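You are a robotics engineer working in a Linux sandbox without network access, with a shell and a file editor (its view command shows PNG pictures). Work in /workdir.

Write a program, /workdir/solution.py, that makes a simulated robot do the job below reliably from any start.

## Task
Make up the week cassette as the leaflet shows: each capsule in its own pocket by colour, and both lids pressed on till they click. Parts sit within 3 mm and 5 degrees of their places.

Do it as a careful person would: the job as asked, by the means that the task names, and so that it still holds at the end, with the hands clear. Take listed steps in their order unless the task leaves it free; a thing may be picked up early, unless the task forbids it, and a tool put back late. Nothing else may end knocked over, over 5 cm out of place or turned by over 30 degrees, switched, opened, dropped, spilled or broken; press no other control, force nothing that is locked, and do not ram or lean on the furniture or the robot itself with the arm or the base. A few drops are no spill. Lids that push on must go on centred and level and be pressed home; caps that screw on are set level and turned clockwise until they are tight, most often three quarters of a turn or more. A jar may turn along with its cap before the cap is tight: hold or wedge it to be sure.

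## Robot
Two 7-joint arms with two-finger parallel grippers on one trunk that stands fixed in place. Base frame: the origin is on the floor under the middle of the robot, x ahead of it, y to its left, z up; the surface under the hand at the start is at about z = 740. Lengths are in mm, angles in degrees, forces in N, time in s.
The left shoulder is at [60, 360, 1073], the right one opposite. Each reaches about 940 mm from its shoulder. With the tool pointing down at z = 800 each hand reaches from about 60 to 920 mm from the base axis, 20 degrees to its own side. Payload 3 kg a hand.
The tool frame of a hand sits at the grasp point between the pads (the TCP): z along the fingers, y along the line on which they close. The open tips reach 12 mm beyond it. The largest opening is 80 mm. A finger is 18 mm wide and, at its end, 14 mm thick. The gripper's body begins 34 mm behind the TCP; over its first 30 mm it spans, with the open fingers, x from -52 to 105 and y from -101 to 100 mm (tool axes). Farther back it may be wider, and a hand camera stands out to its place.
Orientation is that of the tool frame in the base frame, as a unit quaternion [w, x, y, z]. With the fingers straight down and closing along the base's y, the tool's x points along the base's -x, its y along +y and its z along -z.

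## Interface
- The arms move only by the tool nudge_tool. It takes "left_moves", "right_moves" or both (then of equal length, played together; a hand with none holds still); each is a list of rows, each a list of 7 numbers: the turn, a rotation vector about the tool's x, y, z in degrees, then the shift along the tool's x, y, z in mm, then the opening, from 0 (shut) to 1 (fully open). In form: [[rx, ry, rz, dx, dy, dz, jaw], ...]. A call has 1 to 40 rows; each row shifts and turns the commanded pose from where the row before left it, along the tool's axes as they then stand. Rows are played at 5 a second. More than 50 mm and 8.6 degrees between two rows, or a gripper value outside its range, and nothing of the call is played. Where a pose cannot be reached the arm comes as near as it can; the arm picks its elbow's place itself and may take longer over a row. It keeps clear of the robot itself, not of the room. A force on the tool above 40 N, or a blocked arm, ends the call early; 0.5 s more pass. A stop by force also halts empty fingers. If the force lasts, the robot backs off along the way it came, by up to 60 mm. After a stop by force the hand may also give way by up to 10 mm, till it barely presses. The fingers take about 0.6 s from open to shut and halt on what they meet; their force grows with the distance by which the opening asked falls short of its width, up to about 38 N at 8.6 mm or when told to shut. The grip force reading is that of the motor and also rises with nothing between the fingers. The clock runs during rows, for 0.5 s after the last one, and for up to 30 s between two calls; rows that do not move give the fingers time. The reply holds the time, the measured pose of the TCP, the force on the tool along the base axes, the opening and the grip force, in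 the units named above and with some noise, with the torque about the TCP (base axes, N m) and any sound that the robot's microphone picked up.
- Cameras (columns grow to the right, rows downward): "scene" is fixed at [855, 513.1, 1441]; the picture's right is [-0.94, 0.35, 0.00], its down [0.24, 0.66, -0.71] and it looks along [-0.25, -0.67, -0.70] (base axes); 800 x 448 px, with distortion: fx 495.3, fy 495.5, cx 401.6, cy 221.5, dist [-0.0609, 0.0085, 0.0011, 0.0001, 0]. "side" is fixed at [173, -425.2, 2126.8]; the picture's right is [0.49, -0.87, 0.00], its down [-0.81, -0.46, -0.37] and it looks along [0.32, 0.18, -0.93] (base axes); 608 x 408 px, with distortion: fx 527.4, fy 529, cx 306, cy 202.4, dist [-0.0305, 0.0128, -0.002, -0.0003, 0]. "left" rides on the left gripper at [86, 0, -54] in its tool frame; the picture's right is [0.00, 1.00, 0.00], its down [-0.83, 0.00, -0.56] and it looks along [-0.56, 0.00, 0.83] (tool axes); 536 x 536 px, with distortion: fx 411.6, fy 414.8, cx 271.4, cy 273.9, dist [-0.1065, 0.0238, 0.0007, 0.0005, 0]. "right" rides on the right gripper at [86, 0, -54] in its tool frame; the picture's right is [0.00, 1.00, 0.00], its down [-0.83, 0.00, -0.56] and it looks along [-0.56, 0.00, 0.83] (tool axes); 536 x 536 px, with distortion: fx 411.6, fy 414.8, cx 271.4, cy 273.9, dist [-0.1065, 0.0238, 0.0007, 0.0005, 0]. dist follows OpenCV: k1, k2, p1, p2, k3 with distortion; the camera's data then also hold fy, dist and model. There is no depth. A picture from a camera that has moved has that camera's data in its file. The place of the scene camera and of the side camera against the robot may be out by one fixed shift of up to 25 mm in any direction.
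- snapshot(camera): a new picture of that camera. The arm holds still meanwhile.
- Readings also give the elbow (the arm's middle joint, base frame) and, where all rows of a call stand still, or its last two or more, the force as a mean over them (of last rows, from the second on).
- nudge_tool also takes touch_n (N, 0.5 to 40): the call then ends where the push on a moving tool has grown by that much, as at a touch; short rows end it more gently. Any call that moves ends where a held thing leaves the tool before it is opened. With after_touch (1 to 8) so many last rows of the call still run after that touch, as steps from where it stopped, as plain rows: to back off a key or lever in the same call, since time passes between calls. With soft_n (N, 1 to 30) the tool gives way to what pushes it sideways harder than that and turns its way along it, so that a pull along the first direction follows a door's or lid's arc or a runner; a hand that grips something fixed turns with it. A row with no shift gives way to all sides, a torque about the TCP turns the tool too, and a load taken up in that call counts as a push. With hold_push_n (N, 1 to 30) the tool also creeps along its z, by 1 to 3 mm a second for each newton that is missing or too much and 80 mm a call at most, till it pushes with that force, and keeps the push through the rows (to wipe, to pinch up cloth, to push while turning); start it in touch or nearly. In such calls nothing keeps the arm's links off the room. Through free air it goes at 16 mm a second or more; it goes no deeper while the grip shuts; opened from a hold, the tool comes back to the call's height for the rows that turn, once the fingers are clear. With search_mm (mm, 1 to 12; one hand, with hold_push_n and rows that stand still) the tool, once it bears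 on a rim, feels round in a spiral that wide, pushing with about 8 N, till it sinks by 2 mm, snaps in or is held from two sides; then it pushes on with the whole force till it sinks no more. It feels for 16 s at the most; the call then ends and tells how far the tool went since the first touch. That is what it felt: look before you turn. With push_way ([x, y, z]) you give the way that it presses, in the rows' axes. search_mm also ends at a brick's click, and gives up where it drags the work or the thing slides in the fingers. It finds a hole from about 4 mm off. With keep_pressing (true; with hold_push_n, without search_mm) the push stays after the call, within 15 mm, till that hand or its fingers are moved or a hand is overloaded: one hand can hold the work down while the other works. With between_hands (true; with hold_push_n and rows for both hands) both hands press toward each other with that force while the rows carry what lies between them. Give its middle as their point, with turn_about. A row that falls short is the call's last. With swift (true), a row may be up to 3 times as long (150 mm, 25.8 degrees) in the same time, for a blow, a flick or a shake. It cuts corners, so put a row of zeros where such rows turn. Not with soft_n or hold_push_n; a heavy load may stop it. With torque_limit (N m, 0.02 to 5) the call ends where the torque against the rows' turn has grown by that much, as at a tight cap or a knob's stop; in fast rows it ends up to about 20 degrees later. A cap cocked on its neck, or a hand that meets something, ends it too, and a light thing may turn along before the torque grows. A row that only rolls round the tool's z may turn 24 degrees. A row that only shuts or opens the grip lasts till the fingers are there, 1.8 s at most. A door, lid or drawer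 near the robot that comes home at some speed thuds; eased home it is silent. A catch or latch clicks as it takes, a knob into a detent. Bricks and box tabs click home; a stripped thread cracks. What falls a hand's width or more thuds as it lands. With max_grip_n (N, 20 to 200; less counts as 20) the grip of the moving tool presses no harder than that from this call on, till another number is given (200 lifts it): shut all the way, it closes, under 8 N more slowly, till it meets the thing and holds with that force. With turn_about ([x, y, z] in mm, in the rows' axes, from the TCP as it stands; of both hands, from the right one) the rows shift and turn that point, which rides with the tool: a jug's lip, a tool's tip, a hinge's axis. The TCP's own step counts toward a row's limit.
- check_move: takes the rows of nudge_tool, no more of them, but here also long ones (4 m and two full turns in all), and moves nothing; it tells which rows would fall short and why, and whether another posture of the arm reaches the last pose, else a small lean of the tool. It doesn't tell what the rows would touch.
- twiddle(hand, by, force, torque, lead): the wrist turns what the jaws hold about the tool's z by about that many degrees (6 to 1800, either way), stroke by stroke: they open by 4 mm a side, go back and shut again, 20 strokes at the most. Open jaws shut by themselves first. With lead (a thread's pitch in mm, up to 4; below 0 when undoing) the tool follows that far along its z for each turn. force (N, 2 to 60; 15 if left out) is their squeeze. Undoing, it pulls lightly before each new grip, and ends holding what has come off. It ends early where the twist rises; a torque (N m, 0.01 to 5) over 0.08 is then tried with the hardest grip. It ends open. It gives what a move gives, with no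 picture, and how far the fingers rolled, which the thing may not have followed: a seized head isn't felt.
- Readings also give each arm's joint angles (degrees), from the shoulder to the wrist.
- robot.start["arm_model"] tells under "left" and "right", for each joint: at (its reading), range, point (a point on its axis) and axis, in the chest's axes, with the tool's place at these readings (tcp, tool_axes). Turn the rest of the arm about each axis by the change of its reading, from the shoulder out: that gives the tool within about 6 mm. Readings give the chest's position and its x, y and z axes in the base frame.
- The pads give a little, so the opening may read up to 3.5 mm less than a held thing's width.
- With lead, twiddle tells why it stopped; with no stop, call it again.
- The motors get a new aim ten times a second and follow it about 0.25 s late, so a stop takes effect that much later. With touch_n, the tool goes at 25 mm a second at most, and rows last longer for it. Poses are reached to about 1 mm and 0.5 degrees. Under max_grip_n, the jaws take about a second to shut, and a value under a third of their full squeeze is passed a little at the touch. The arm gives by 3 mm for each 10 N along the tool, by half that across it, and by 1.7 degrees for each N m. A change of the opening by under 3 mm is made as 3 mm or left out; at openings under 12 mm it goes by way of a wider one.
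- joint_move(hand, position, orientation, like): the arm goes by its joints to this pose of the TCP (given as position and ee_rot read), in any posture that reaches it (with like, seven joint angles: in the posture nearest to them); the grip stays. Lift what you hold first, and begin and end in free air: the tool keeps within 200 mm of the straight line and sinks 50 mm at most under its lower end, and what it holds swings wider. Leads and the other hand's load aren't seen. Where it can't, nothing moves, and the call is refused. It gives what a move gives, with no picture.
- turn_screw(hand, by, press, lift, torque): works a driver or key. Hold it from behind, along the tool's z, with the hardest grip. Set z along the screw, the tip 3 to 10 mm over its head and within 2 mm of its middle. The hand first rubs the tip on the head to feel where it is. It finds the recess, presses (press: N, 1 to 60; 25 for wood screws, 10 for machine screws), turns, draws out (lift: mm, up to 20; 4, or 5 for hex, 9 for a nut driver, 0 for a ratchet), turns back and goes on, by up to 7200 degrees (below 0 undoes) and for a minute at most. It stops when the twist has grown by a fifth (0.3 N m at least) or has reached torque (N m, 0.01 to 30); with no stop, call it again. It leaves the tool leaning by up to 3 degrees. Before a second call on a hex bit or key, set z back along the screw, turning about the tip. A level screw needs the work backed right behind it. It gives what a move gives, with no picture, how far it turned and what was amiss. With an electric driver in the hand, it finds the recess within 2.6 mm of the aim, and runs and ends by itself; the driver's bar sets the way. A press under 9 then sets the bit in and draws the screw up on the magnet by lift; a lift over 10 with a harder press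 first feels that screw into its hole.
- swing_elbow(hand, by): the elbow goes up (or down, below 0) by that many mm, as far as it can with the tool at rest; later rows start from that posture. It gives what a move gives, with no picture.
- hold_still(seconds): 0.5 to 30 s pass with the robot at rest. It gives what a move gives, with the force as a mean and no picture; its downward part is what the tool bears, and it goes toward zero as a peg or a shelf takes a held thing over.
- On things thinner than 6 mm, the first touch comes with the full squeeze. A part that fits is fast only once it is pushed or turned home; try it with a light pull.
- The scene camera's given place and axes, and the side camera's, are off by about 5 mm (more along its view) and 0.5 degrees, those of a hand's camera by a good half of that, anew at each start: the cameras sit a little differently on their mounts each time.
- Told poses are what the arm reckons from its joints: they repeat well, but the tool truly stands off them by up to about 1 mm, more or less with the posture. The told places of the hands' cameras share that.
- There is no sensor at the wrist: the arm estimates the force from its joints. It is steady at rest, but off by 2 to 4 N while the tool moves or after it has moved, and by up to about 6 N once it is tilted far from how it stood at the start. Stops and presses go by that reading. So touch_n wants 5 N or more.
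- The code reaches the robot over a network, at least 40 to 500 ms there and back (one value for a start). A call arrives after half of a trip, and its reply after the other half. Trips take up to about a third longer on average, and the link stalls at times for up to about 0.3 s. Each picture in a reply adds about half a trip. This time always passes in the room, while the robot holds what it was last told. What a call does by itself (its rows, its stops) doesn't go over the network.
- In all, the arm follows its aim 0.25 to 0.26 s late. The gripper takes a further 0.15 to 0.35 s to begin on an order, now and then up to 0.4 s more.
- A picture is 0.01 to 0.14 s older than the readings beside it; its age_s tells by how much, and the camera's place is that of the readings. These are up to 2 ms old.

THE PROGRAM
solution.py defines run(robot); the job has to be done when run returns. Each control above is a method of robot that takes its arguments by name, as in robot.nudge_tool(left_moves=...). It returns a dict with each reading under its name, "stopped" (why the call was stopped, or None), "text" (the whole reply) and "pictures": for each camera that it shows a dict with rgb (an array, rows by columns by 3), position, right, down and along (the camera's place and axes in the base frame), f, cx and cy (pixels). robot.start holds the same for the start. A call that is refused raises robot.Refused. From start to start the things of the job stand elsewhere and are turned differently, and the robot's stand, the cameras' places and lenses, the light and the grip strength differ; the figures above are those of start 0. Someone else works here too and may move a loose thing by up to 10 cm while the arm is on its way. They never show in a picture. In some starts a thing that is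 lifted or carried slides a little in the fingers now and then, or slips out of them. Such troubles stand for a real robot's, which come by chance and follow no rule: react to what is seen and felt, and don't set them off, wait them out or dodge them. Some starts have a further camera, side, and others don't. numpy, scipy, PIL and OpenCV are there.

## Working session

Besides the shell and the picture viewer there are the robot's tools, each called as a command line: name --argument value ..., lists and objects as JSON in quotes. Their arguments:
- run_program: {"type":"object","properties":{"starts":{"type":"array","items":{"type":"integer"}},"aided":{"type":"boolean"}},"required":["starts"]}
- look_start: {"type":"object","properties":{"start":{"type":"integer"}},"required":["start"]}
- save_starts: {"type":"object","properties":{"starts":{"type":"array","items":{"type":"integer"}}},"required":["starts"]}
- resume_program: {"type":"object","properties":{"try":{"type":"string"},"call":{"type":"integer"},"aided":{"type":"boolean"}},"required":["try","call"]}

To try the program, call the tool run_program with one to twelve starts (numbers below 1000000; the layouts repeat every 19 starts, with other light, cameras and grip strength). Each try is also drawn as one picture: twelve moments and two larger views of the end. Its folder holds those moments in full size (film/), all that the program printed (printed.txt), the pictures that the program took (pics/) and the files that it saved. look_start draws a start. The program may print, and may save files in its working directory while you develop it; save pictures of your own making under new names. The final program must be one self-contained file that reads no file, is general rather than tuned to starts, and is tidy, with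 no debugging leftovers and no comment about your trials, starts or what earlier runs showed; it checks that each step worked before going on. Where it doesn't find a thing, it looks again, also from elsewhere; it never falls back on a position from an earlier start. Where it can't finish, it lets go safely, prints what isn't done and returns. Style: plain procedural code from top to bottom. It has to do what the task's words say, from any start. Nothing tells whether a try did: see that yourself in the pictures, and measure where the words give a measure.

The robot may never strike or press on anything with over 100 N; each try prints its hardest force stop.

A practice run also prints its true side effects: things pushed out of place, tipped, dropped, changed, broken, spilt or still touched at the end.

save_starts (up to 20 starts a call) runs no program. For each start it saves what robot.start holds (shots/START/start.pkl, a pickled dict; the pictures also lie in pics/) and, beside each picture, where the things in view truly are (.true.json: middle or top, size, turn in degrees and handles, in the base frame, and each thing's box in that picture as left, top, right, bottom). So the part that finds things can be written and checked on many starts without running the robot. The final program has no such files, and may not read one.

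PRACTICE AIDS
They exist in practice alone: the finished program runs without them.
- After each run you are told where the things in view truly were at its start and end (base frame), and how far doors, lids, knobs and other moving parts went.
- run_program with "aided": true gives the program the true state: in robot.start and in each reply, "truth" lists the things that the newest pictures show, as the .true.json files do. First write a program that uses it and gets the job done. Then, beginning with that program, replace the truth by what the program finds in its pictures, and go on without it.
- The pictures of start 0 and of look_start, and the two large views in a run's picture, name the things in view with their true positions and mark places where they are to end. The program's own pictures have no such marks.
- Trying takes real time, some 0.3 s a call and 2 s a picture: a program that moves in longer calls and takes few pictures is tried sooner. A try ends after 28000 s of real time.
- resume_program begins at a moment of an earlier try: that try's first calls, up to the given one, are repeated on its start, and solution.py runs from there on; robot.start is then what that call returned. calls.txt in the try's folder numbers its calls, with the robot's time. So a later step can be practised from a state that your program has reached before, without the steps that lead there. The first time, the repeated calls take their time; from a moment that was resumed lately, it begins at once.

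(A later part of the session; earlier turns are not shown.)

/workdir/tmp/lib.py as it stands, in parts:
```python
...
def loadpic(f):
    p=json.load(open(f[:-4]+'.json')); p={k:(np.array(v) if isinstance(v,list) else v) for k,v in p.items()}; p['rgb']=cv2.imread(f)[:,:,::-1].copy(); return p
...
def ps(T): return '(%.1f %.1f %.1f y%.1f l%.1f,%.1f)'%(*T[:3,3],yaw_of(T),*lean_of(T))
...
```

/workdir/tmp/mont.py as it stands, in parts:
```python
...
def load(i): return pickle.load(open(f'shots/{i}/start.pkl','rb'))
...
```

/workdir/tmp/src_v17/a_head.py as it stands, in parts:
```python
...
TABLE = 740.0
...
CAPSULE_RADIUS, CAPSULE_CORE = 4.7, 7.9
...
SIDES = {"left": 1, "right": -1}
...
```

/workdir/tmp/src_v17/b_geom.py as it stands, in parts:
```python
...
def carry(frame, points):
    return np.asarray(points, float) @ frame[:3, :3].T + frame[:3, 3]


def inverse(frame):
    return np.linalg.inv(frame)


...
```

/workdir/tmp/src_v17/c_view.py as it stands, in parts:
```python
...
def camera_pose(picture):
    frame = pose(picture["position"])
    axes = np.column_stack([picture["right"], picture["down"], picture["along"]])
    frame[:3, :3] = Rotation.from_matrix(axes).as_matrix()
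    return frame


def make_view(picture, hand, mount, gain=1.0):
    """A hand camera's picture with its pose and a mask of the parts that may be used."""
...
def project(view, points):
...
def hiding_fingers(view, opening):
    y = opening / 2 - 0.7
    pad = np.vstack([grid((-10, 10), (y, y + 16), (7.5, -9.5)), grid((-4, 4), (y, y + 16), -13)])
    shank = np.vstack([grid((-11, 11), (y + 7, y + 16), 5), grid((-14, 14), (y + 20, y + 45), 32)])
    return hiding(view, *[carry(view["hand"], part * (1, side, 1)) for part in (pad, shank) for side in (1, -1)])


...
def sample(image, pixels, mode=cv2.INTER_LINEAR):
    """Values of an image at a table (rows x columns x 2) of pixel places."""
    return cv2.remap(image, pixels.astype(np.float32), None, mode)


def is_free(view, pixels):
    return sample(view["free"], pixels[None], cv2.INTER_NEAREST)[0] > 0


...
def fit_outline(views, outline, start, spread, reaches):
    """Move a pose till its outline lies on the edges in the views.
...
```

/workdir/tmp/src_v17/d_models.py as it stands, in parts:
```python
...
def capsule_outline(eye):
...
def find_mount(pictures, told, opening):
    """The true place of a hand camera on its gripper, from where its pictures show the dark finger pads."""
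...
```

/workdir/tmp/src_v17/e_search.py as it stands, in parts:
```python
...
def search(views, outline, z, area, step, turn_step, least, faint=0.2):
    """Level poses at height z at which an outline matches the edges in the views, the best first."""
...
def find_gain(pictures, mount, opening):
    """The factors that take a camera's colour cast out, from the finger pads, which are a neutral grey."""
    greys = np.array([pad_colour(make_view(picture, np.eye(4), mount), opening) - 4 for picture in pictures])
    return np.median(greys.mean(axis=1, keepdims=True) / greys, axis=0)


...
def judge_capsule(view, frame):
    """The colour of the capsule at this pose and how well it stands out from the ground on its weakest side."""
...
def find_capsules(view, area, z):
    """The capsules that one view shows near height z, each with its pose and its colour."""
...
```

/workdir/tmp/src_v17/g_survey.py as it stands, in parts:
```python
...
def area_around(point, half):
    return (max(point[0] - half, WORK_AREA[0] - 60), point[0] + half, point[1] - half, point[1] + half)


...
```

```bash
cd /workdir && sed -n 368,480p solution.py; sed -n 604,684p solution.py; sed -n 904,1106p solution.py
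```

```text
# ---------------------------------------------------------------- searching the table

def plane_points(area, step, z):
    x, y = np.meshgrid(np.arange(area[0], area[1], step), np.arange(area[2], area[3], step))
    return np.stack([x, y, np.full(x.shape, z)], -1)


def edge_field(views, points, faint):
    """The directions of the edges on a plane, as vectors of twice their angle, blended from all views."""
    field, total = np.zeros(points.shape[:2] + (2,), np.float32), np.full(points.shape[:2], 1e-9, np.float32)
    for view in views:
        pixels = project(view, points)
        flat = cv2.GaussianBlur(np.log(sample(view["rgb"], pixels) + 8), (0, 0), 0.6)
        dx, dy = cv2.Sobel(flat, cv2.CV_32F, 1, 0) / 4, cv2.Sobel(flat, cv2.CV_32F, 0, 1) / 4
        xx, yy, xy = (dx * dx).sum(axis=2), (dy * dy).sum(axis=2), (dx * dy).sum(axis=2)
        weight = cv2.erode(sample(view["free"], pixels, cv2.INTER_NEAREST), np.ones((5, 5), np.uint8))
        weight = weight * (200 / np.linalg.norm(points - view["camera"][:3, 3], axis=2)) ** 6
        field += np.dstack([xx - yy, 2 * xy]) * (weight / (xx + yy + faint ** 2))[..., None]
        total += weight
    return cv2.GaussianBlur(field / total[..., None], (0, 0), 0.7)


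def search(views, outline, z, area, step, turn_step, least, faint=0.2):
    """Level poses at height z at which an outline matches the edges in the views, the best first."""
    points = plane_points(area, step, z)
    field = edge_field(views, points, faint)
    edges = outline(1e5 * UP)
    edges = edges[np.abs(edges[:, 2]) < 8]
    half = int(np.linalg.norm(edges[:, :2], axis=1).max() / step) + 2
    best, yaws = np.zeros(field.shape[:2], np.float32), np.zeros(field.shape[:2])
    for yaw in np.arange(0, 180, turn_step):
        cells = np.round(carry(pose(yaw=yaw), edges[:, :3]) / step).astype(int) + half
        doubled = 2 * (np.arctan2(edges[:, 4], edges[:, 3]) + np.radians(yaw + 90))
        score = 0
        for channel, values in enumerate((np.cos(doubled), np.sin(doubled))):
            kernel = np.zeros((2 * half + 1, 2 * half + 1), np.float32)
            np.add.at(kernel, (cells[:, 1], cells[:, 0]), values / len(edges))
            score = score + cv2.filter2D(field[..., channel], -1, kernel, borderType=cv2.BORDER_CONSTANT)
        yaws[score > best] = yaw
        best = np.maximum(best, score)
    peaks = np.argwhere((best > least) & (best == cv2.dilate(best, np.ones((9, 9), np.uint8))))
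    peaks = sorted(map(tuple, peaks), key=lambda cell: -best[cell])
    return [pose(points[cell], yaws[cell]) for cell in peaks]


def colour_at(views, points):
    """The median colour at some points in space, in the view that shows them best; None if none does."""
    for view in sorted(views, key=lambda view: np.linalg.norm(view["camera"][:3, 3] - points.mean(axis=0))):
        pixels = project(view, points)
        seen = is_free(view, pixels)
        if seen.mean() > 0.5:
            return np.median(sample(view["rgb"], pixels[seen][None])[0], axis=0)
    return None


def pad_colour(view, opening):
    """The colour of the dark finger pads, in a view from the hand."""
    return colour_at([view], grid(-9, np.outer((1, -1), opening / 2 + np.arange(2, 7)).ravel(), np.arange(-6, 5)))


def find_gain(pictures, mount, opening):
    """The factors that take a camera's colour cast out, from the finger pads, which are a neutral grey."""
    greys = np.array([pad_colour(make_view(picture, np.eye(4), mount), opening) - 4 for picture in pictures])
    return np.median(greys.mean(axis=1, keepdims=True) / greys, axis=0)


def hue_of(colour, least=0.18):
    """The name of the nearest hue, or "grey" where the colour is not that strong."""
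    red, _, blue = np.log(colour / colour[1])
    if np.hypot(red, blue) < least:
        return "grey"
    return min(HUES, key=lambda name: abs(wrap(HUES[name] - np.degrees(np.arctan2(blue, red)))))


def strip_colour(views, frame):
    """Whose colour a strip or a bay at this pose has: the morning's yellow or the evening's blue."""
    colour = colour_at(views, carry(frame, grid(POCKETS[1:] - 11, (-8, 0, 8), 0)))
    hue = None if colour is None else hue_of(colour, 0.1)
    return hue if hue in ROWS else None


def capsule_colour(colour, ground, least=0.18):
    """The name of a capsule's colour, black being darker than the ground; None for a colour that no capsule has."""
    hue = hue_of(colour, least)
    if hue == "grey":
        return "black" if colour.mean() < ground.mean() else "white"
    return None if hue in ROWS else hue


def has_tab(view, strip):
    """Whether the end of a strip that lies toward -x in this frame has the tab; None where it is not seen."""
    top = colour_at([view], carry(strip, grid((-78, -77), np.arange(-12, 13, 3), 0)))
    tab, *flanks = [colour_at([view], carry(strip, grid((-86, -85, -84), y + np.arange(-2, 3), -13)))
                    for y in (0, 13, -13)]
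    if any(colour is None for colour in (top, tab, *flanks)):
        return None
    top, tab, ground = (np.log(colour[0] / colour[2]) for colour in (top, tab, np.mean(flanks, axis=0)))
    return (tab - ground) * (top - ground) > 0.6 * (top - ground) ** 2


def relief(views, strips):
    """How surely the pockets of strips at these poses lie darker than their rims, from -1 to 1."""
    rims, walls = (np.vstack([rectangle(x, 0, 0, *np.add(POCKET, grow), 4 + grow, 3.0) for x in POCKETS])[:, :3]
                   for grow in (1.3, -1.3))
    steps = []
    for view in views:
        for strip in strips:
            pixels = np.array([project(view, carry(strip, points)) for points in (rims, walls)])
            rim, wall = np.log(sample(view["rgb"], pixels) + 1).mean(axis=2)
            steps += list((rim - wall)[is_free(view, pixels[0]) & is_free(view, pixels[1])])
    return np.clip(5 * np.array(steps), -1, 1).mean() if steps else 0.0


def hue_only(views):
    """The views with their shading taken out."""
    return [dict(view, rgb=100 * view["rgb"] / view["rgb"].mean(axis=2, keepdims=True)) for view in views]


def find_mat(views, area):
    views = hue_only(views)
    for guess in search(views, mat_outline, TABLE + RIM_HEIGHT, area, 2.0, 1.5, 0.3, 0.1)[:1]:
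        frame, share, _ = fit_outline(views, mat_outline, guess, (5, 5, 0.1, 0.02, 0.02, 2), (8, 4, 2))
        if share > 0.3:
            return frame
    return None


def judge_capsule(view, frame):
    """The colour of the capsule at this pose and how well it stands out from the ground on its weakest side."""
    rim = capsule_outline(carry(inverse(frame), view["camera"][:3, 3]))[:, :3]
    axis = np.clip(rim, -CAPSULE_CORE, CAPSULE_CORE) * (1, 0, 0)
    inner, outer = (project(view, carry(frame, axis + scale * (rim - axis))) for scale in (0.6, 1.5))
    if not is_free(view, outer).all():
        return None, 0.0
    inside, outside = (sample(view["rgb"], pixels[None])[0] for pixels in (inner, outer))
    colour = np.median(inside, axis=0)
    mottle, contrast = (np.linalg.norm(np.log(part / colour) @ CONTRAST_AXES, axis=1) for part in (inside, outside))
    contrast = contrast.reshape(4, -1)
    sides = np.concatenate([np.median(contrast[:2], axis=1), np.median(contrast[2:, 3:-3], axis=1)])
    clearness = sides.min() - max(0.1, 0.4 * sides.max(), 1.6 * np.median(mottle))
    return capsule_colour(colour, np.median(outside, axis=0)), clearness


def find_capsules(view, area, z):
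    """The capsules that one view shows near height z, each with its pose and its colour."""
    found = []
    for guess in search([view], capsule_outline, z, area, 1.0, 15, 0.4)[:40]:
        frame, share, _ = fit_outline([view], capsule_outline, guess, (3, 3, 0.1, 0.01, 0.1, 15), (3, 2, 1.5))
        colour, clearness = judge_capsule(view, frame)
        if share > 0.6 and colour and clearness > 0:
            found.append((-share * clearness, {"pose": frame, "colour": colour}))
    return apart([capsule for _, capsule in sorted(found, key=lambda pair: pair[0])])


def capsule_skew(view, frame):
    """By how much a capsule is turned from this pose: the turn at which its rounded flanks line up best."""
    patch, yaws, sharpness = plane_points((-9, 9.1, -6.5, 6.6), 0.25, 0), np.arange(-15, 15.1, 0.5), []
    core, inward = np.abs(patch[..., 1]) <= 2, -np.sign(patch[1:-1, :, 1])
    for yaw in yaws:
        colours = sample(view["rgb"], project(view, carry(frame @ pose(yaw=yaw), patch)), cv2.INTER_CUBIC)
        shade = np.cbrt(colours.clip(1).prod(axis=2))
        rises = np.clip((shade[2:] - shade[:-2]) * inward / shade[core].mean(), 0, 0.2)
        sharpness.append(np.sum(rises.mean(axis=1) ** 2))
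    return yaws[np.argmax(sharpness)]


def ends_skew(view, frame):
    """The same for a capsule whose middle is hidden by a lid's handle, told from the bright rims of its two ends."""
    ahead = unit(carry(inverse(frame), view["camera"][:3, 3]))
    side = unit(np.cross(ahead, (1, 0, 0)))
    shade = cv2.GaussianBlur(np.log(view["rgb"].mean(axis=2).clip(1)).astype(np.float32), (0, 0), 0.6)
    angles, centres, merits = np.radians(np.arange(-90, 91, 6))[:, None], [], []
    for sign in (1, -1):
        arc = sign * np.cos(angles) * np.cross(side, ahead) + np.sin(angles) * side
        centres.append(grid(sign * CAPSULE_CORE + np.arange(-3, 3.1, 0.25), np.arange(-2, 2.1, 0.125), 0))
        rings = [centres[-1][:, None] + (CAPSULE_RADIUS + more) * arc for more in (-0.5, 0.1, 0.7)]
        inner, rim, outer = (sample(shade, project(view, carry(frame, ring))) for ring in rings)
        clear = np.abs(rings[1][..., 0]) > HANDLE[1] + 1.8
        merits.append(np.sum(np.clip(rim - (inner + outer) / 2, -0.05, 0.05) * clear, axis=1))
    spans = (centres[0][:, None] - centres[1]).reshape(-1, 3)
    possible = (np.abs(np.linalg.norm(spans, axis=1) - 2 * CAPSULE_CORE) < 0.3) & (np.abs(spans[:, 1]) < 2.8)
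    x, y, _ = spans[possible][np.argmax(np.add.outer(*merits).ravel()[possible])]
    return np.degrees(np.arctan2(y, x))


def apart(capsules):
    """The capsules without those that overlap an earlier one."""
    kept = []
    for capsule in capsules:
        if all(np.linalg.norm(capsule["pose"][:2, 3] - other["pose"][:2, 3]) > 8.5 for other in kept):
            kept.append(capsule)
    return kept


def set_fingers(work, hand, opening):
    work["opening"][hand] = opening
    play(work, hand, [[0] * 6] * 3, max_grip_n=GRIP_FORCE)
    return grip_width(work, hand)


def look(work, hand, picture=None):
    """A view from a hand's camera, of a new picture unless one is given."""
    picture = picture or work["robot"].snapshot(camera=hand)["pictures"][hand]
    frame = camera_pose(picture) @ inverse(work["told"][hand])
    view = make_view(picture, frame, work["mount"][hand], work["gain"][hand])
    return dict(hiding_fingers(view, grip_width(work, hand)), whole=view["free"])


# ---------------------------------------------------------------- keeping track of the things

def area_around(point, half):
    return (max(point[0] - half, WORK_AREA[0] - 60), point[0] + half, point[1] - half, point[1] + half)


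def overhead(work, hand, point, height, yaw=0.0):
    """A pose from which the camera looks steeply down on a point, drawn in to where the arm reaches."""
    frame = pose((point[0], point[1], TABLE + height), yaw) @ pose(lean=(0, 15))
    for _ in range(60):
        if strain(work, hand, frame) < 8:
            break
        frame = shifted(frame, -10 * outward(work, hand, frame))
    return frame


def look_around(work, hand, point, round_number):
    """Three views of the surroundings of a point; later rounds look from other sides."""
    views = []
    yaw = (0, -50, 50)[round_number % 3]
    for offset in ((-60, 90), (-60, -90), (60, 0)):
        travel(work, hand, overhead(work, hand, carry(pose(point, yaw), (*offset, 0)), 225, yaw))
        views.append(look(work, hand))
    return views


def survey(work, round_number):
    """Views of the whole table; the first ones also tell how each camera sits on its hand."""
    views = []
    shift, yaw = ((0, 0), (35, -25), (-35, 25))[round_number % 3]
    for hand, places in (("left", ((450, 260), (680, 280), (640, 120))),
                         ("right", ((450, -560), (680, -560), (680, -290), (680, -20), (450, -20), (450, -290)))):
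        pictures, mounts = [], []
        work["opening"][hand] = 80
        for x, y in places:
            travel(work, hand, overhead(work, hand, (x, y + shift), 225, yaw))
            play(work, hand, [[0] * 6])
            pictures.append(work["robot"].snapshot(camera=hand)["pictures"][hand])
            mounts.append(inverse(hand_pose(work, hand)) @ camera_pose(pictures[-1]))
        if hand not in work["mount"]:
            told = pose(np.mean([mount[:3, 3] for mount in mounts], axis=0))
            told[:3, :3] = Rotation.from_matrix([mount[:3, :3] for mount in mounts]).mean().as_matrix()
            mount, share = find_mount(pictures, told, grip_width(work, hand))
            if share < 0.7:
                continue
            work["told"][hand], work["mount"][hand] = told, mount
            work["gain"][hand] = find_gain(pictures, mount, grip_width(work, hand))
        views += [look(work, hand, picture) for picture in pictures]
    return views


def read_leaflet(work):
    for middle in (-170, -280, -60):
        views = []
        for y in (middle + 60, middle - 60):
            travel(work, "right", pose((690, y, TABLE + 250), lean=(0, -20)))
            views.append(look(work, "right"))
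        sheet = find_sheet(*views)
        found = None if sheet is None else read_drawing(views, sheet)
        if found:
            work["sheet"], work["plan"] = found
            return True
    return False


def footprints(work):
    """Pose and half size of the cassette and of the loose strips and lids."""
    things = [(strip, (STRIP[0] + 8, STRIP[1])) for strip in work["strips"].values()]
    things += [(lid, LID) for lid in work["lids"]]
    return things + ([] if work["cassette"] is None else [(work["cassette"], CASSETTE)])


def without_sheet(work, view):
    """The view without the leaflet, whose pictures look like the things themselves."""
    camera = inverse(work["sheet"]) @ view["camera"]
    rows, columns = np.indices(view["free"].shape)
    ways = rays(dict(view, camera=camera), np.dstack([columns, rows]))
    hits = camera[:3, 3] - ways * camera[2, 3] / np.minimum(ways[:, 2:], -1e-6)
    clear = (np.abs(hits[:, 0]) > SHEET[0] + 10) | (hits[:, 1] < 0)
    return dict(view, free=view["free"] * clear.reshape(rows.shape))


def is_known_lid(work, lid):
    """Whether a lid at this pose is pressed on or listed already."""
    known = work["lids"] + [work["cassette"] @ seat_of(name) for name in work["closed"]]
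    return any(gap(other, lid)[0] < 15 for other in known)


def loose_lids(work, views, area):
    """Merit and pose of the lids in these views that are not accounted for, the best first."""
    return [(merit, lid) for merit, lid in find_lids(views, area) if not is_known_lid(work, lid)]


def note_parts(work, views):
    """Take note of the cassette, the mat and the loose strips and lids that these views show."""
    found = {"cassette": find_cassette(views, WORK_AREA, work["seated"]), "mat": find_mat(views, WORK_AREA)}
    work.update({key: frame for key, frame in found.items() if frame is not None})
    if work["cassette"] is None:
        return
    for name in [name for name in ROWS if name not in work["seated"]]:
        for finder in (find_strip, find_tipped_strip):
            strip = finder(views, WORK_AREA, name)
            if strip is not None:
                work["strips"][name] = strip
                break
    work["lids"] = []
    lids = [lid for _, lid in loose_lids(work, views, WORK_AREA)]
    needed = len(ROWS) - len(work["closed"])
    work["lids"], work["doubts"] = lids[:needed], lids[needed:]


def floor_under(work, point):
    on_mat = work["mat"] is not None and box_distance(work["mat"], MAT, point) < 0
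    return TABLE + MAT_FLOOR * on_mat


def is_gone(view, capsule):
    """Whether a view shows a capsule's place clearly, and no capsule there."""
    point = capsule["pose"][:3, 3]
    ring = point + rectangle(0, 0, 0, 18, 18, 4, 8.0)[:, :3]
    if unit(view["camera"][:3, 3] - point)[2] < 0.77 or not is_free(view, project(view, ring)).all():
        return False
    return fit_outline([view], capsule_outline, capsule["pose"], (3, 3, 0.1, 0.01, 0.1, 8), (5, 3, 1.5))[1] < 0.7


def note_capsules(work, views):
    """Bring the list of loose capsules up to date with what these views show."""
    seen = []
    for view in views:
        eye = view["camera"][:3, 3]
        middle = eye + view["camera"][:3, 2] * (TABLE - eye[2]) / view["camera"][2, 2]
        area = area_around(middle, 0.85 * (eye[2] - TABLE))
        for capsule in find_capsules(view, area, TABLE + 7):
            place = capsule["pose"][:3, 3]
            if all(box_distance(frame, half, place) > 2 for frame, half in footprints(work)):
                place += (place - eye) * (floor_under(work, place) + CAPSULE_RADIUS - place[2]) / (place[2] - eye[2])
                seen.append((np.linalg.norm(place - eye), capsule))
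    older = [old for old in work["capsules"] if not any(is_gone(view, old) for view in views)]
    work["capsules"] = apart([capsule for _, capsule in sorted(seen, key=lambda pair: pair[0])] + older)


def track_cassette(work, views):
    """Refit the cassette where it was last seen.  False if these views don't show it there."""
    def outline(eye):
        return cassette_outline(eye, work["seated"])

    def merit(fit):
        return fit[1] + relief(views, [fit[0] @ seat_of(name) for name in work["seated"]])

    starts = [work["cassette"] @ pose(shift) for shift in grid((0, -4, 4), (0, -4, 4), 0)]
    fits = [fit_outline(views, outline, start, (3, 3, 0.7, 0.2, 0.2, 2), (4, 2, 1.2, 1)) for start in starts]
    frame, share, shown = max(fits, key=merit)
    if share < 0.65 or shown < 0.1 or work["seated"] and merit((frame, share)) < 1.25:
        return False
    work["cassette"] = level(frame)
    return True


def find_cassette_again(work, hand, held=None):
    """Look for the cassette around its last place; held: the corners of what the hand holds, in its frame."""
    for round_number in range(3):
        views = look_around(work, hand, work["cassette"][:3, 3], round_number)
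        if held is not None:
            views = [hiding(view, carry(view["hand"], held)) for view in views]
        frame = find_cassette(views, area_around(work["cassette"][:3, 3], 280), work["seated"])
        if frame is not None:
            work["cassette"] = level(frame)
            return True
    return False


def take_stock(work, round_number):
    """Survey the table.  Tells whether all that is still needed was seen."""
    views = survey(work, round_number)
    if len(work["mount"]) < len(SIDES):
        return False
    if work["plan"] is None and not read_leaflet(work):
        return False
    views = [without_sheet(work, view) for view in views]
    note_parts(work, views)
    note_capsules(work, views)
    wanted = [colour for name in ROWS for index, colour in enumerate(work["plan"][name])
              if (name, index) not in work["filled"]]
    loose = [capsule["colour"] for capsule in work["capsules"]]
    return (work["cassette"] is not None and work["mat"] is not None
            and len(work["strips"]) + len(work["seated"]) == len(work["lids"]) + len(work["closed"]) == len(ROWS)
            and all(loose.count(colour) >= wanted.count(colour) for colour in wanted))
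```

```bash
cd /workdir; cat tmp/c159.py | head -50; cat runs/076_start204/pics/326_right.json; sed -n 1,60p tmp/lib.py
```

```text
exec(open('/workdir/tmp/lib.py').read())
M=pickle.load(open('tmp/mounts.pkl','rb'))
d='runs/065_start159/pics/'; fs=sorted(glob.glob(d+'*.png'))
num=lambda f:int(f.split('/')[-1][:3])
V={}
for h in SIDES:
    told=M[0,h][0]; P=[loadpic(f) for f in fs if 0<num(f)<30 and h in f][:3 if h=='left' else 6]
    mount,sh=find_mount(P,told,80); gain=find_gain(P,mount,80); print(h,round(sh,2),(mount-told)[:3,3])
    for f in fs:
        if h in f and num(f)>0:
            if num(f)<30 or 143<num(f)<175 or 436<num(f)<720:
                p=loadpic(f); V[num(f)]=hiding_fingers(make_view(p,camera_pose(p)@inverse(told),mount,gain),80)
K=sorted(V); mats={}
for first in (5,144,445,496,546,596,646):
    S=[V[k] for k in K[K.index(first):K.index(first)+9]]
    mats[first]=find_mat(S,WORK_AREA); print(first,ps(mats[first]))
tiles=[]
for a,b,m in ((437,439,144),(486,488,445),(588,590,546)):
    v=V[a]; eye=v['camera'][:3,3]; mid=eye+v['camera'][:3,2]*(TABLE-eye[2])/v['camera'][2,2]
    c=[x for x in find_capsules(v,area_around(mid,90),TABLE+8.7) if x['colour']=='green'][0]
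    T,sh,_=fit_outline([V[a],V[b]],capsule_outline,c['pose'],(3,3,1,.01,3,8),(3,1.5,1)); mat=mats[m]
    print(a,ps(T),round(sh,2),'from mat edge',box_distance(mat,MAT,T[:3,3]).round(1))
    H=V[b]['hand']; H=raised(H,-24)
    im=overlay(V[b],[(carry(mat,rectangle(0,0,0,*MAT,10,2.)[:,:3]),(255,255,0)),(carry(mat,rectangle(0,0,0,*np.subtract(MAT,4),6,2.)[:,:3]),(255,128,0)),(opts(V[b],capsule_outline,T),(255,0,0)),(carry(H,finger_soles(10,16)),(255,255,255))],sc=1,mask=False)
    tiles.append(im[::-1,::-1])
save('tmp/o.png',np.hstack(tiles))
{"position": [505.2, 169.8, 879.4], "right": [-0.8993, 0.4373, 0.0], "down": [0.3608, 0.742, 0.565], "along": [0.2471, 0.5081, -0.8251], "f": 411.6, "cx": 271.4, "cy": 273.9, "fy": 414.8, "dist": [-0.1065, 0.0238, 0.0007, 0.0005, 0], "model": "radial", "age_s": 0.037}import glob,pickle,json,os,sys,time
for _f in sorted(glob.glob('/workdir/src/*.py')): exec(compile(open(_f).read(),_f,'exec'))
np.set_printoptions(suppress=True,precision=2,linewidth=170)
def save(n,im): cv2.imwrite(n,np.ascontiguousarray(im[:,:,::-1]))
def told_tool(r,h):
    q=r[h+'_ee_rot']; T=pose(r[h+'_position']); T[:3,:3]=Rotation.from_quat([*q[1:],q[0]]).as_matrix(); return T@TOOL_AXES
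def loadlog(n):
    return pickle.load(open(f'/workdir/runs/00{5 if n<10 else 6}_start{n}/log.pkl','rb'))
RUNS=[n for n in range(19) if n!=14]
def meanpose(Ts):
    T=pose(np.mean([t[:3,3] for t in Ts],0)); T[:3,:3]=Rotation.from_matrix([t[:3,:3] for t in Ts]).mean().as_matrix(); return T
def loadpic(f):
    p=json.load(open(f[:-4]+'.json')); p={k:(np.array(v) if isinstance(v,list) else v) for k,v in p.items()}; p['rgb']=cv2.imread(f)[:,:,::-1].copy(); return p
def overlay(view,items,sc=2,gamma=.7,mask=True):
    im=(255*(view["rgb"]/260.)**gamma).astype(np.uint8)
    if mask: im[view['free']==0,2]=200
    im=cv2.resize(im,None,fx=sc,fy=sc,interpolation=cv2.INTER_CUBIC)
    for P,col in items:
        for uv in project(view,P): cv2.circle(im,tuple(int(round(v*16)) for v in (uv+.5)*sc-.5),16,col,-1,cv2.LINE_AA,4)
    return im[::-1,::-1]
def opts(view,outline,T): return carry(T,outline(carry(inverse(T),view['camera'][:3,3]))[:,:3])
SC=[]
def logviews(n,tags=('survey',)):
    G=loadlog(n); M=pickle.load(open('/workdir/tmp/mounts.pkl','rb')); V=[]
    gain={h:find_gain([e['pic'] for e in G['log'] if e['tag']=='survey' and e['hand']==h],M[n,h][1],80) for h in SIDES}
    for e in G['log']:
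        if e['tag'] in tags:
            told,mount=M[n,e['hand']]; V.append(hiding_fingers(make_view(e['pic'],camera_pose(e['pic'])@inverse(told),mount,gain[e['hand']]),e['r'][e['hand']+'_width']))
    T={}
    for e in [G['start']]+G['log']:
        for t in e['truth']: T[t['name'],tuple(t['centre'])]=t
    return V,list(T.values())
def ps(T): return '(%.1f %.1f %.1f y%.1f l%.1f,%.1f)'%(*T[:3,3],yaw_of(T),*lean_of(T))
def mosaic(V,area,step,z):
    P=plane_points(area,step,z); out=np.zeros(P.shape,np.uint8); best=np.zeros(P.shape[:2])
    for v in V:
        px=project(v,P); w=sample(v['free'],px,cv2.INTER_NEAREST)/np.linalg.norm(P-v['camera'][:3,3],axis=2)
        m=w>best; out[m]=sample(v['rgb'],px)[m]; best=np.maximum(best,w)
    return out
def up(im): return np.ascontiguousarray(im.transpose(1,0,2)[::-1,::-1])
def loadviews(run):
    out={}
    f=open(sorted(glob.glob(f'/workdir/runs/{run}*/views.pkl')+glob.glob(f'/workdir/runs/{run}/views.pkl'),key=len)[0],'rb')
    while True:
        try: e=pickle.load(f)
        except EOFError: break
        out[e['n']]=e
    if 'gain' not in out[1]['state']:
        g={}
        for h in SIDES:
            es=[e for e in out.values() if e['hand']==h][:3]
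            if es: g[h]=find_gain([dict(e['pic'],rgb=cv2.imdecode(e['png'],cv2.IMREAD_COLOR)) for e in es],es[0]['state']['mount'][h],es[0]['width']) if es[0]['width']>70 else np.ones(3)
        for e in out.values(): e['state']['gain']=g
    return out
def mkview(e):
    pic=dict(e['pic'],rgb=cv2.imdecode(e['png'],cv2.IMREAD_COLOR))
    v=make_view(pic,e['H'],e['state']['mount'][e['hand']],e['state']['gain'][e['hand']])
    return dict(hiding_fingers(v,e['width']),whole=v['free'])
```

```bash
cd /workdir
cat > tmp/c204.py <<'E'
exec(open('/workdir/tmp/lib.py').read())
M=pickle.load(open('tmp/mounts.pkl','rb'))
d='runs/076_start204/pics/'; fs=sorted(glob.glob(d+'*.png'))
num=lambda f:int(f.split('/')[-1][:3])
V={};name={}
for h in SIDES:
    told=M[0,h][0]; P=[loadpic(f) for f in fs if 0<num(f)<35 and h in f][:3 if h=='left' else 6]
    mount,sh=find_mount(P,told,80); gain=find_gain(P,mount,80); print(h,round(sh,2),(mount-told)[:3,3],gain)
    for f in fs:
        if h in f and 0<num(f)<760:
            p=loadpic(f); V[num(f)]=hiding_fingers(make_view(p,camera_pose(p)@inverse(told),mount,gain),80); name[num(f)]=h[0]
P0=None
for k in [742]+sorted(V):
    v=V[k]
    if P0 is None:
        eye=v['camera'][:3,3]; mid=eye+v['camera'][:3,2]*(TABLE-eye[2])/v['camera'][2,2]
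        P0=[x for x in find_capsules(v,area_around(mid,90),TABLE+4.7)][0]['pose']; print(ps(P0))
    uv=project(v,P0[:3,3][None])
    if not is_free(v,uv)[0] or carry(inverse(v['camera']),P0[:3,3])[2]<50: continue
    cs=[c for c in find_capsules(v,area_around(P0[:3,3],40),TABLE+7) if np.linalg.norm(c['pose'][:2,3]-P0[:2,3])<15]
    for c in cs:
        frame=c['pose']
        rim = capsule_outline(carry(inverse(frame), v["camera"][:3, 3]))[:, :3]
        axis = np.clip(rim, -CAPSULE_CORE, CAPSULE_CORE) * (1, 0, 0)
        col=np.median(sample(v['rgb'],project(v,carry(frame,axis+.6*(rim-axis)))[None])[0],axis=0)
        r,_,b=np.log(col/col[1])
        print(k,name[k],c['colour'],ps(frame),'hue %.0f sat %.2f'%(np.degrees(np.arctan2(b,r))%360,np.hypot(r,b)),col.round(),'clear %.2f'%judge_capsule(v,frame)[1],'d %.0f'%np.linalg.norm(v['camera'][:3,3]-frame[:3,3]))
    if not cs: print(k,name[k],'none')
E
python3 tmp/c204.py
```

```text
left 1.0 [ 1.76 -2.09  2.42] [0.91 0.97 1.14]
right 1.0 [-2.28  0.61  4.76] [0.9  0.98 1.16]
(537.2 251.7 744.7 y63.0 l0.0,-0.0)
742 r green (536.5 250.4 747.0 y63.3 l-0.0,0.0) hue 242 sat 0.66 [67. 92. 51.] clear 0.20 d 163
5 l green (536.1 252.8 747.0 y63.1 l0.0,-0.0) hue 240 sat 0.74 [ 85. 123.  65.] clear 0.35 d 331
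8 l none
12 l none
44 l green (536.4 253.2 747.0 y61.1 l0.0,-0.0) hue 239 sat 0.68 [ 79. 111.  62.] clear 0.32 d 336
48 l green (537.4 253.6 747.0 y65.2 l0.0,-0.0) hue 240 sat 0.77 [ 77. 114.  59.] clear 0.34 d 317
51 l black (542.9 249.4 747.0 y63.3 l-0.0,0.0) hue 195 sat 0.07 [76. 82. 80.] clear 0.12 d 304
79 l green (536.5 252.7 747.0 y62.3 l-0.0,0.0) hue 241 sat 0.73 [ 80. 114.  60.] clear 0.32 d 334
82 l none
165 r green (537.2 249.3 747.0 y63.7 l-0.0,0.0) hue 238 sat 0.55 [56. 75. 47.] clear 0.02 d 203
167 r none
204 r black (544.0 245.9 747.0 y64.0 l-0.0,0.0) hue 236 sat 0.10 [50. 53. 49.] clear 0.22 d 173
206 r none
222 r none
326 r green (536.6 250.0 747.0 y63.6 l0.0,0.0) hue 241 sat 0.70 [69. 97. 53.] clear 0.24 d 163
331 l green (536.3 253.4 747.0 y62.2 l-0.0,0.0) hue 240 sat 0.68 [ 85. 119.  66.] clear 0.32 d 335
335 l green (537.5 253.6 747.0 y64.8 l0.0,-0.0) hue 241 sat 0.83 [ 68. 102.  49.] clear 0.39 d 317
338 l black (542.6 249.1 747.0 y60.3 l-0.0,0.0) hue 210 sat 0.13 [63. 70. 66.] clear 0.25 d 305
464 l green (536.3 253.4 747.0 y63.0 l-0.0,0.0) hue 240 sat 0.66 [ 89. 124.  70.] clear 0.31 d 337
467 l green (537.1 253.7 747.0 y65.0 l0.0,-0.0) hue 241 sat 0.79 [ 85. 124.  62.] clear 0.35 d 318
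470 l black (542.7 249.9 747.0 y62.6 l-0.0,0.0) hue 219 sat 0.11 [70. 76. 71.] clear 0.12 d 304
541 l green (537.2 253.5 747.0 y63.1 l0.0,-0.0) hue 240 sat 0.74 [65. 94. 50.] clear 0.31 d 157
544 l green (536.3 253.3 747.0 y63.4 l-0.0,0.0) hue 240 sat 0.70 [ 86. 122.  67.] clear 0.32 d 336
547 l green (537.3 253.7 747.0 y64.8 l0.0,-0.0) hue 241 sat 0.82 [67. 99. 48.] clear 0.37 d 318
550 l black (542.8 249.8 747.0 y63.1 l-0.0,0.0) hue 206 sat 0.10 [70. 76. 73.] clear 0.12 d 303
620 l green (536.3 253.5 747.0 y63.6 l-0.0,0.0) hue 240 sat 0.68 [ 91. 128.  71.] clear 0.30 d 336
623 l green (537.8 253.9 747.0 y63.9 l0.0,-0.0) hue 241 sat 0.79 [ 75. 109.  55.] clear 0.36 d 318
626 l none
661 l green (536.2 252.8 747.0 y63.1 l-0.0,0.0) hue 242 sat 0.72 [ 87. 122.  65.] clear 0.32 d 333
664 l black (542.8 250.6 747.0 y58.3 l-0.0,0.0) hue 185 sat 0.08 [84. 91. 90.] clear 0.13 d 306
699 r black (541.5 245.0 747.0 y63.3 l0.0,0.0) hue 242 sat 0.10 [58. 60. 55.] clear 0.33 d 159
704 l green (536.5 253.0 747.0 y63.3 l0.0,-0.0) hue 240 sat 0.73 [ 87. 126.  66.] clear 0.34 d 332
707 l none
710 l black (541.9 248.9 747.0 y58.2 l-0.0,0.0) hue 208 sat 0.10 [66. 72. 69.] clear 0.20 d 323
742 r green (536.5 250.4 747.0 y63.3 l-0.0,0.0) hue 242 sat 0.66 [67. 92. 51.] clear 0.20 d 163
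744 r green (536.0 250.5 747.0 y61.8 l-0.0,0.0) hue 243 sat 0.50 [57. 72. 46.] clear 0.06 d 125
```

```bash
cd /workdir && nproc && free -g | head -2 && cat > tmp/sh1.py <<'E'
import os; os.environ['OMP_NUM_THREADS']=os.environ['OPENBLAS_NUM_THREADS']='1'
exec(open('/workdir/tmp/lib.py').read())
cv2.setNumThreads(1)
from multiprocessing import Pool
M=pickle.load(open('tmp/mounts.pkl','rb'))
num=lambda f:int(f.split('/')[-1].split('_')[0])
def one(d):
    fs=sorted(glob.glob(d+'/pics/*.png'),key=num); out=[]
    for h in SIDES:
        told=M[0,h][0]; F=[f for f in fs if num(f)>0 and h in f]
        P=[loadpic(f) for f in F[:3 if h=='left' else 6]]
        mount,sh=find_mount(P,told,80); gain=find_gain(P,mount,80)
        if sh<.7: continue
        for i,f in enumerate(F):
            p=json.load(open(f[:-4]+'.json')); z=p['position'][2]
            first=i<(3 if h=='left' else 6)
            if not first and not(872<z<886 and p['along'][2]<-.8 and num(f)>90): continue
            p=loadpic(f); v=hiding_fingers(make_view(p,camera_pose(p)@inverse(told),mount,gain),80 if first else 40)
            eye=v['camera'][:3,3]; mid=eye+v['camera'][:3,2]*(TABLE-eye[2])/v['camera'][2,2]
            C=[]
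            for guess in search([v],capsule_outline,TABLE+7,area_around(mid,.85*(eye[2]-TABLE)),1.0,15,.4)[:40]:
                frame,share,_=fit_outline([v],capsule_outline,guess,(3,3,.1,.01,.1,15),(3,2,1.5))
                colour,clear=judge_capsule(v,frame)
                if share>.6 and colour and clear>-.25:
                    rim=capsule_outline(carry(inverse(frame),eye))[:,:3]; axis=np.clip(rim,-CAPSULE_CORE,CAPSULE_CORE)*(1,0,0)
                    ins,outs=(sample(v['rgb'],project(v,carry(frame,axis+s*(rim-axis)))[None])[0] for s in (.6,1.5))
                    uv=project(v,frame[:3,3][None])[0]; s=int(24*411/np.linalg.norm(eye-frame[:3,3]))
                    crop=cv2.resize(cv2.getRectSubPix(np.ascontiguousarray(p['rgb']),(2*s,2*s),tuple(map(float,uv))),(64,64),interpolation=cv2.INTER_AREA)
                    C.append(dict(pose=frame,colour=colour,share=share,clear=clear,ins=np.median(ins,0),outs=np.median(outs,0),crop=crop,dist=np.linalg.norm(eye-frame[:3,3])))
            out.append(dict(d=d,n=num(f),h=h,first=first,eye=eye,C=C))
    return out
D=[d for r in ('044','060','065','066','076') for d in sorted(glob.glob('runs/%s_start*'%r))]
t=time.time()
with Pool(os.cpu_count()) as p: R=sum(p.map(one,D,1),[])
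pickle.dump(R,open('tmp/sh.pkl','wb')); print(len(D),len(R),time.time()-t)
E
timeout 3000 python3 tmp/sh1.py
```

```text
2
               total        used        free      shared  buff/cache   available
Mem:               3           0           3           0           0           3
60 1587 217.31732964515686
```

```bash
cd /workdir && cat > tmp/sh2.py <<'E'
import pickle,numpy as np,cv2,collections
R=pickle.load(open('tmp/sh.pkl','rb'))
tiles=[];cnt=collections.Counter()
for r in R:
    C=[c for c in r['C']]
    for a in C:
        if a['clear']<=0: continue
        for b in C:
            d=np.linalg.norm(a['pose'][:2,3]-b['pose'][:2,3])
            if a['colour']!=b['colour'] and d<12 and a['colour'] in('black','white') and (b['colour']!='black') and a is not b:
                win=b['clear']<=0 or d<8.5 and a['share']*a['clear']>b['share']*b['clear']
                cnt[a['colour'],b['colour'],'wins' if win else 'both' if d>=8.5 else 'loses','b ok' if b['clear']>0 else 'b unclear']+=1
                t=np.hstack([a['crop'],b['crop']]); t=(255*(t/255.)**.7).astype(np.uint8); t=cv2.resize(t,None,fx=1.4,fy=1.4)
                t=np.pad(t,((24,2),(2,2),(0,0)))
                cv2.putText(t,'%s %d %s/%s d%.1f'%(r['d'][-3:],r['n'],a['colour'][0],b['colour'][0],d),(2,10),0,.38,(255,255,0),1)
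                cv2.putText(t,'%.2f %.2f  k%.2f'%(a['clear'],b['clear'],a['ins'].mean()/a['outs'].mean()),(2,21),0,.38,(255,255,0),1)
                tiles.append(t)
for k,v in sorted(cnt.items()): print(k,v)
print(len(tiles))
tiles=tiles[:96]
while len(tiles)%8: tiles.append(tiles[0]*0)
cv2.imwrite('tmp/o.png',np.vstack([np.hstack(tiles[i:i+8]) for i in range(0,len(tiles),8)])[:,:,::-1])
E
python3 tmp/sh2.py
```

```text
('black', 'green', 'loses', 'b ok') 1
('black', 'red', 'loses', 'b ok') 1
('black', 'white', 'wins', 'b unclear') 4
6
```

View /workdir/tmp/o.png

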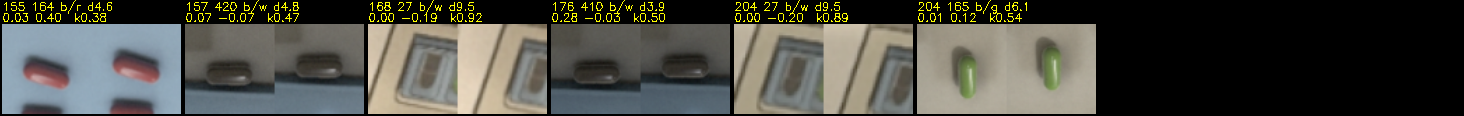

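```bash
cd /workdir && cat > tmp/sh3.py <<'E'
import pickle,numpy as np,cv2,collections
R=pickle.load(open('tmp/sh.pkl','rb'))
B=[(c['ins'].mean()/c['outs'].mean(),r,c) for r in R for c in r['C'] if c['clear']>0 and c['colour']=='black']
print(len(B),np.histogram([b[0] for b in B],np.arange(0,1.01,.1))[0])
def strong(c):
    x=c['crop'].astype(float)[20:44,20:44]+4; x=x/np.median(c['ins'])
    l=np.log(x/x[...,1:2])-np.median(np.log(x/x[...,1:2])[9:15,9:15],axis=(0,1))
    g=(l[...,0]<-.15)&(l[...,2]<-.35); rd=l[...,0]>.5
    return (g|rd).mean()
B.sort(key=lambda b:-strong(b[2]))
S=B[:36]+sorted(B[36:],key=lambda b:-b[0])[:72]
tiles=[]
for k,r,c in S:
    t=(255*(c['crop']/255.)**.7).astype(np.uint8); t=cv2.resize(t,(110,110)); t=np.pad(t,((24,2),(2,2),(0,0)))
    cv2.putText(t,'%s %d'%(r['d'][-3:],r['n']),(2,10),0,.38,(255,255,0),1); cv2.putText(t,'c%.2f k%.2f'%(c['clear'],k),(2,21),0,.38,(255,255,0),1); tiles.append(t)
cv2.imwrite('tmp/o.png',np.vstack([np.hstack(tiles[i:i+12]) for i in range(0,len(tiles),12)])[:,:,::-1])
E
python3 tmp/sh3.py
```

```text
1928 [  0   0   5 627 741 288 172  45  22  28]
```

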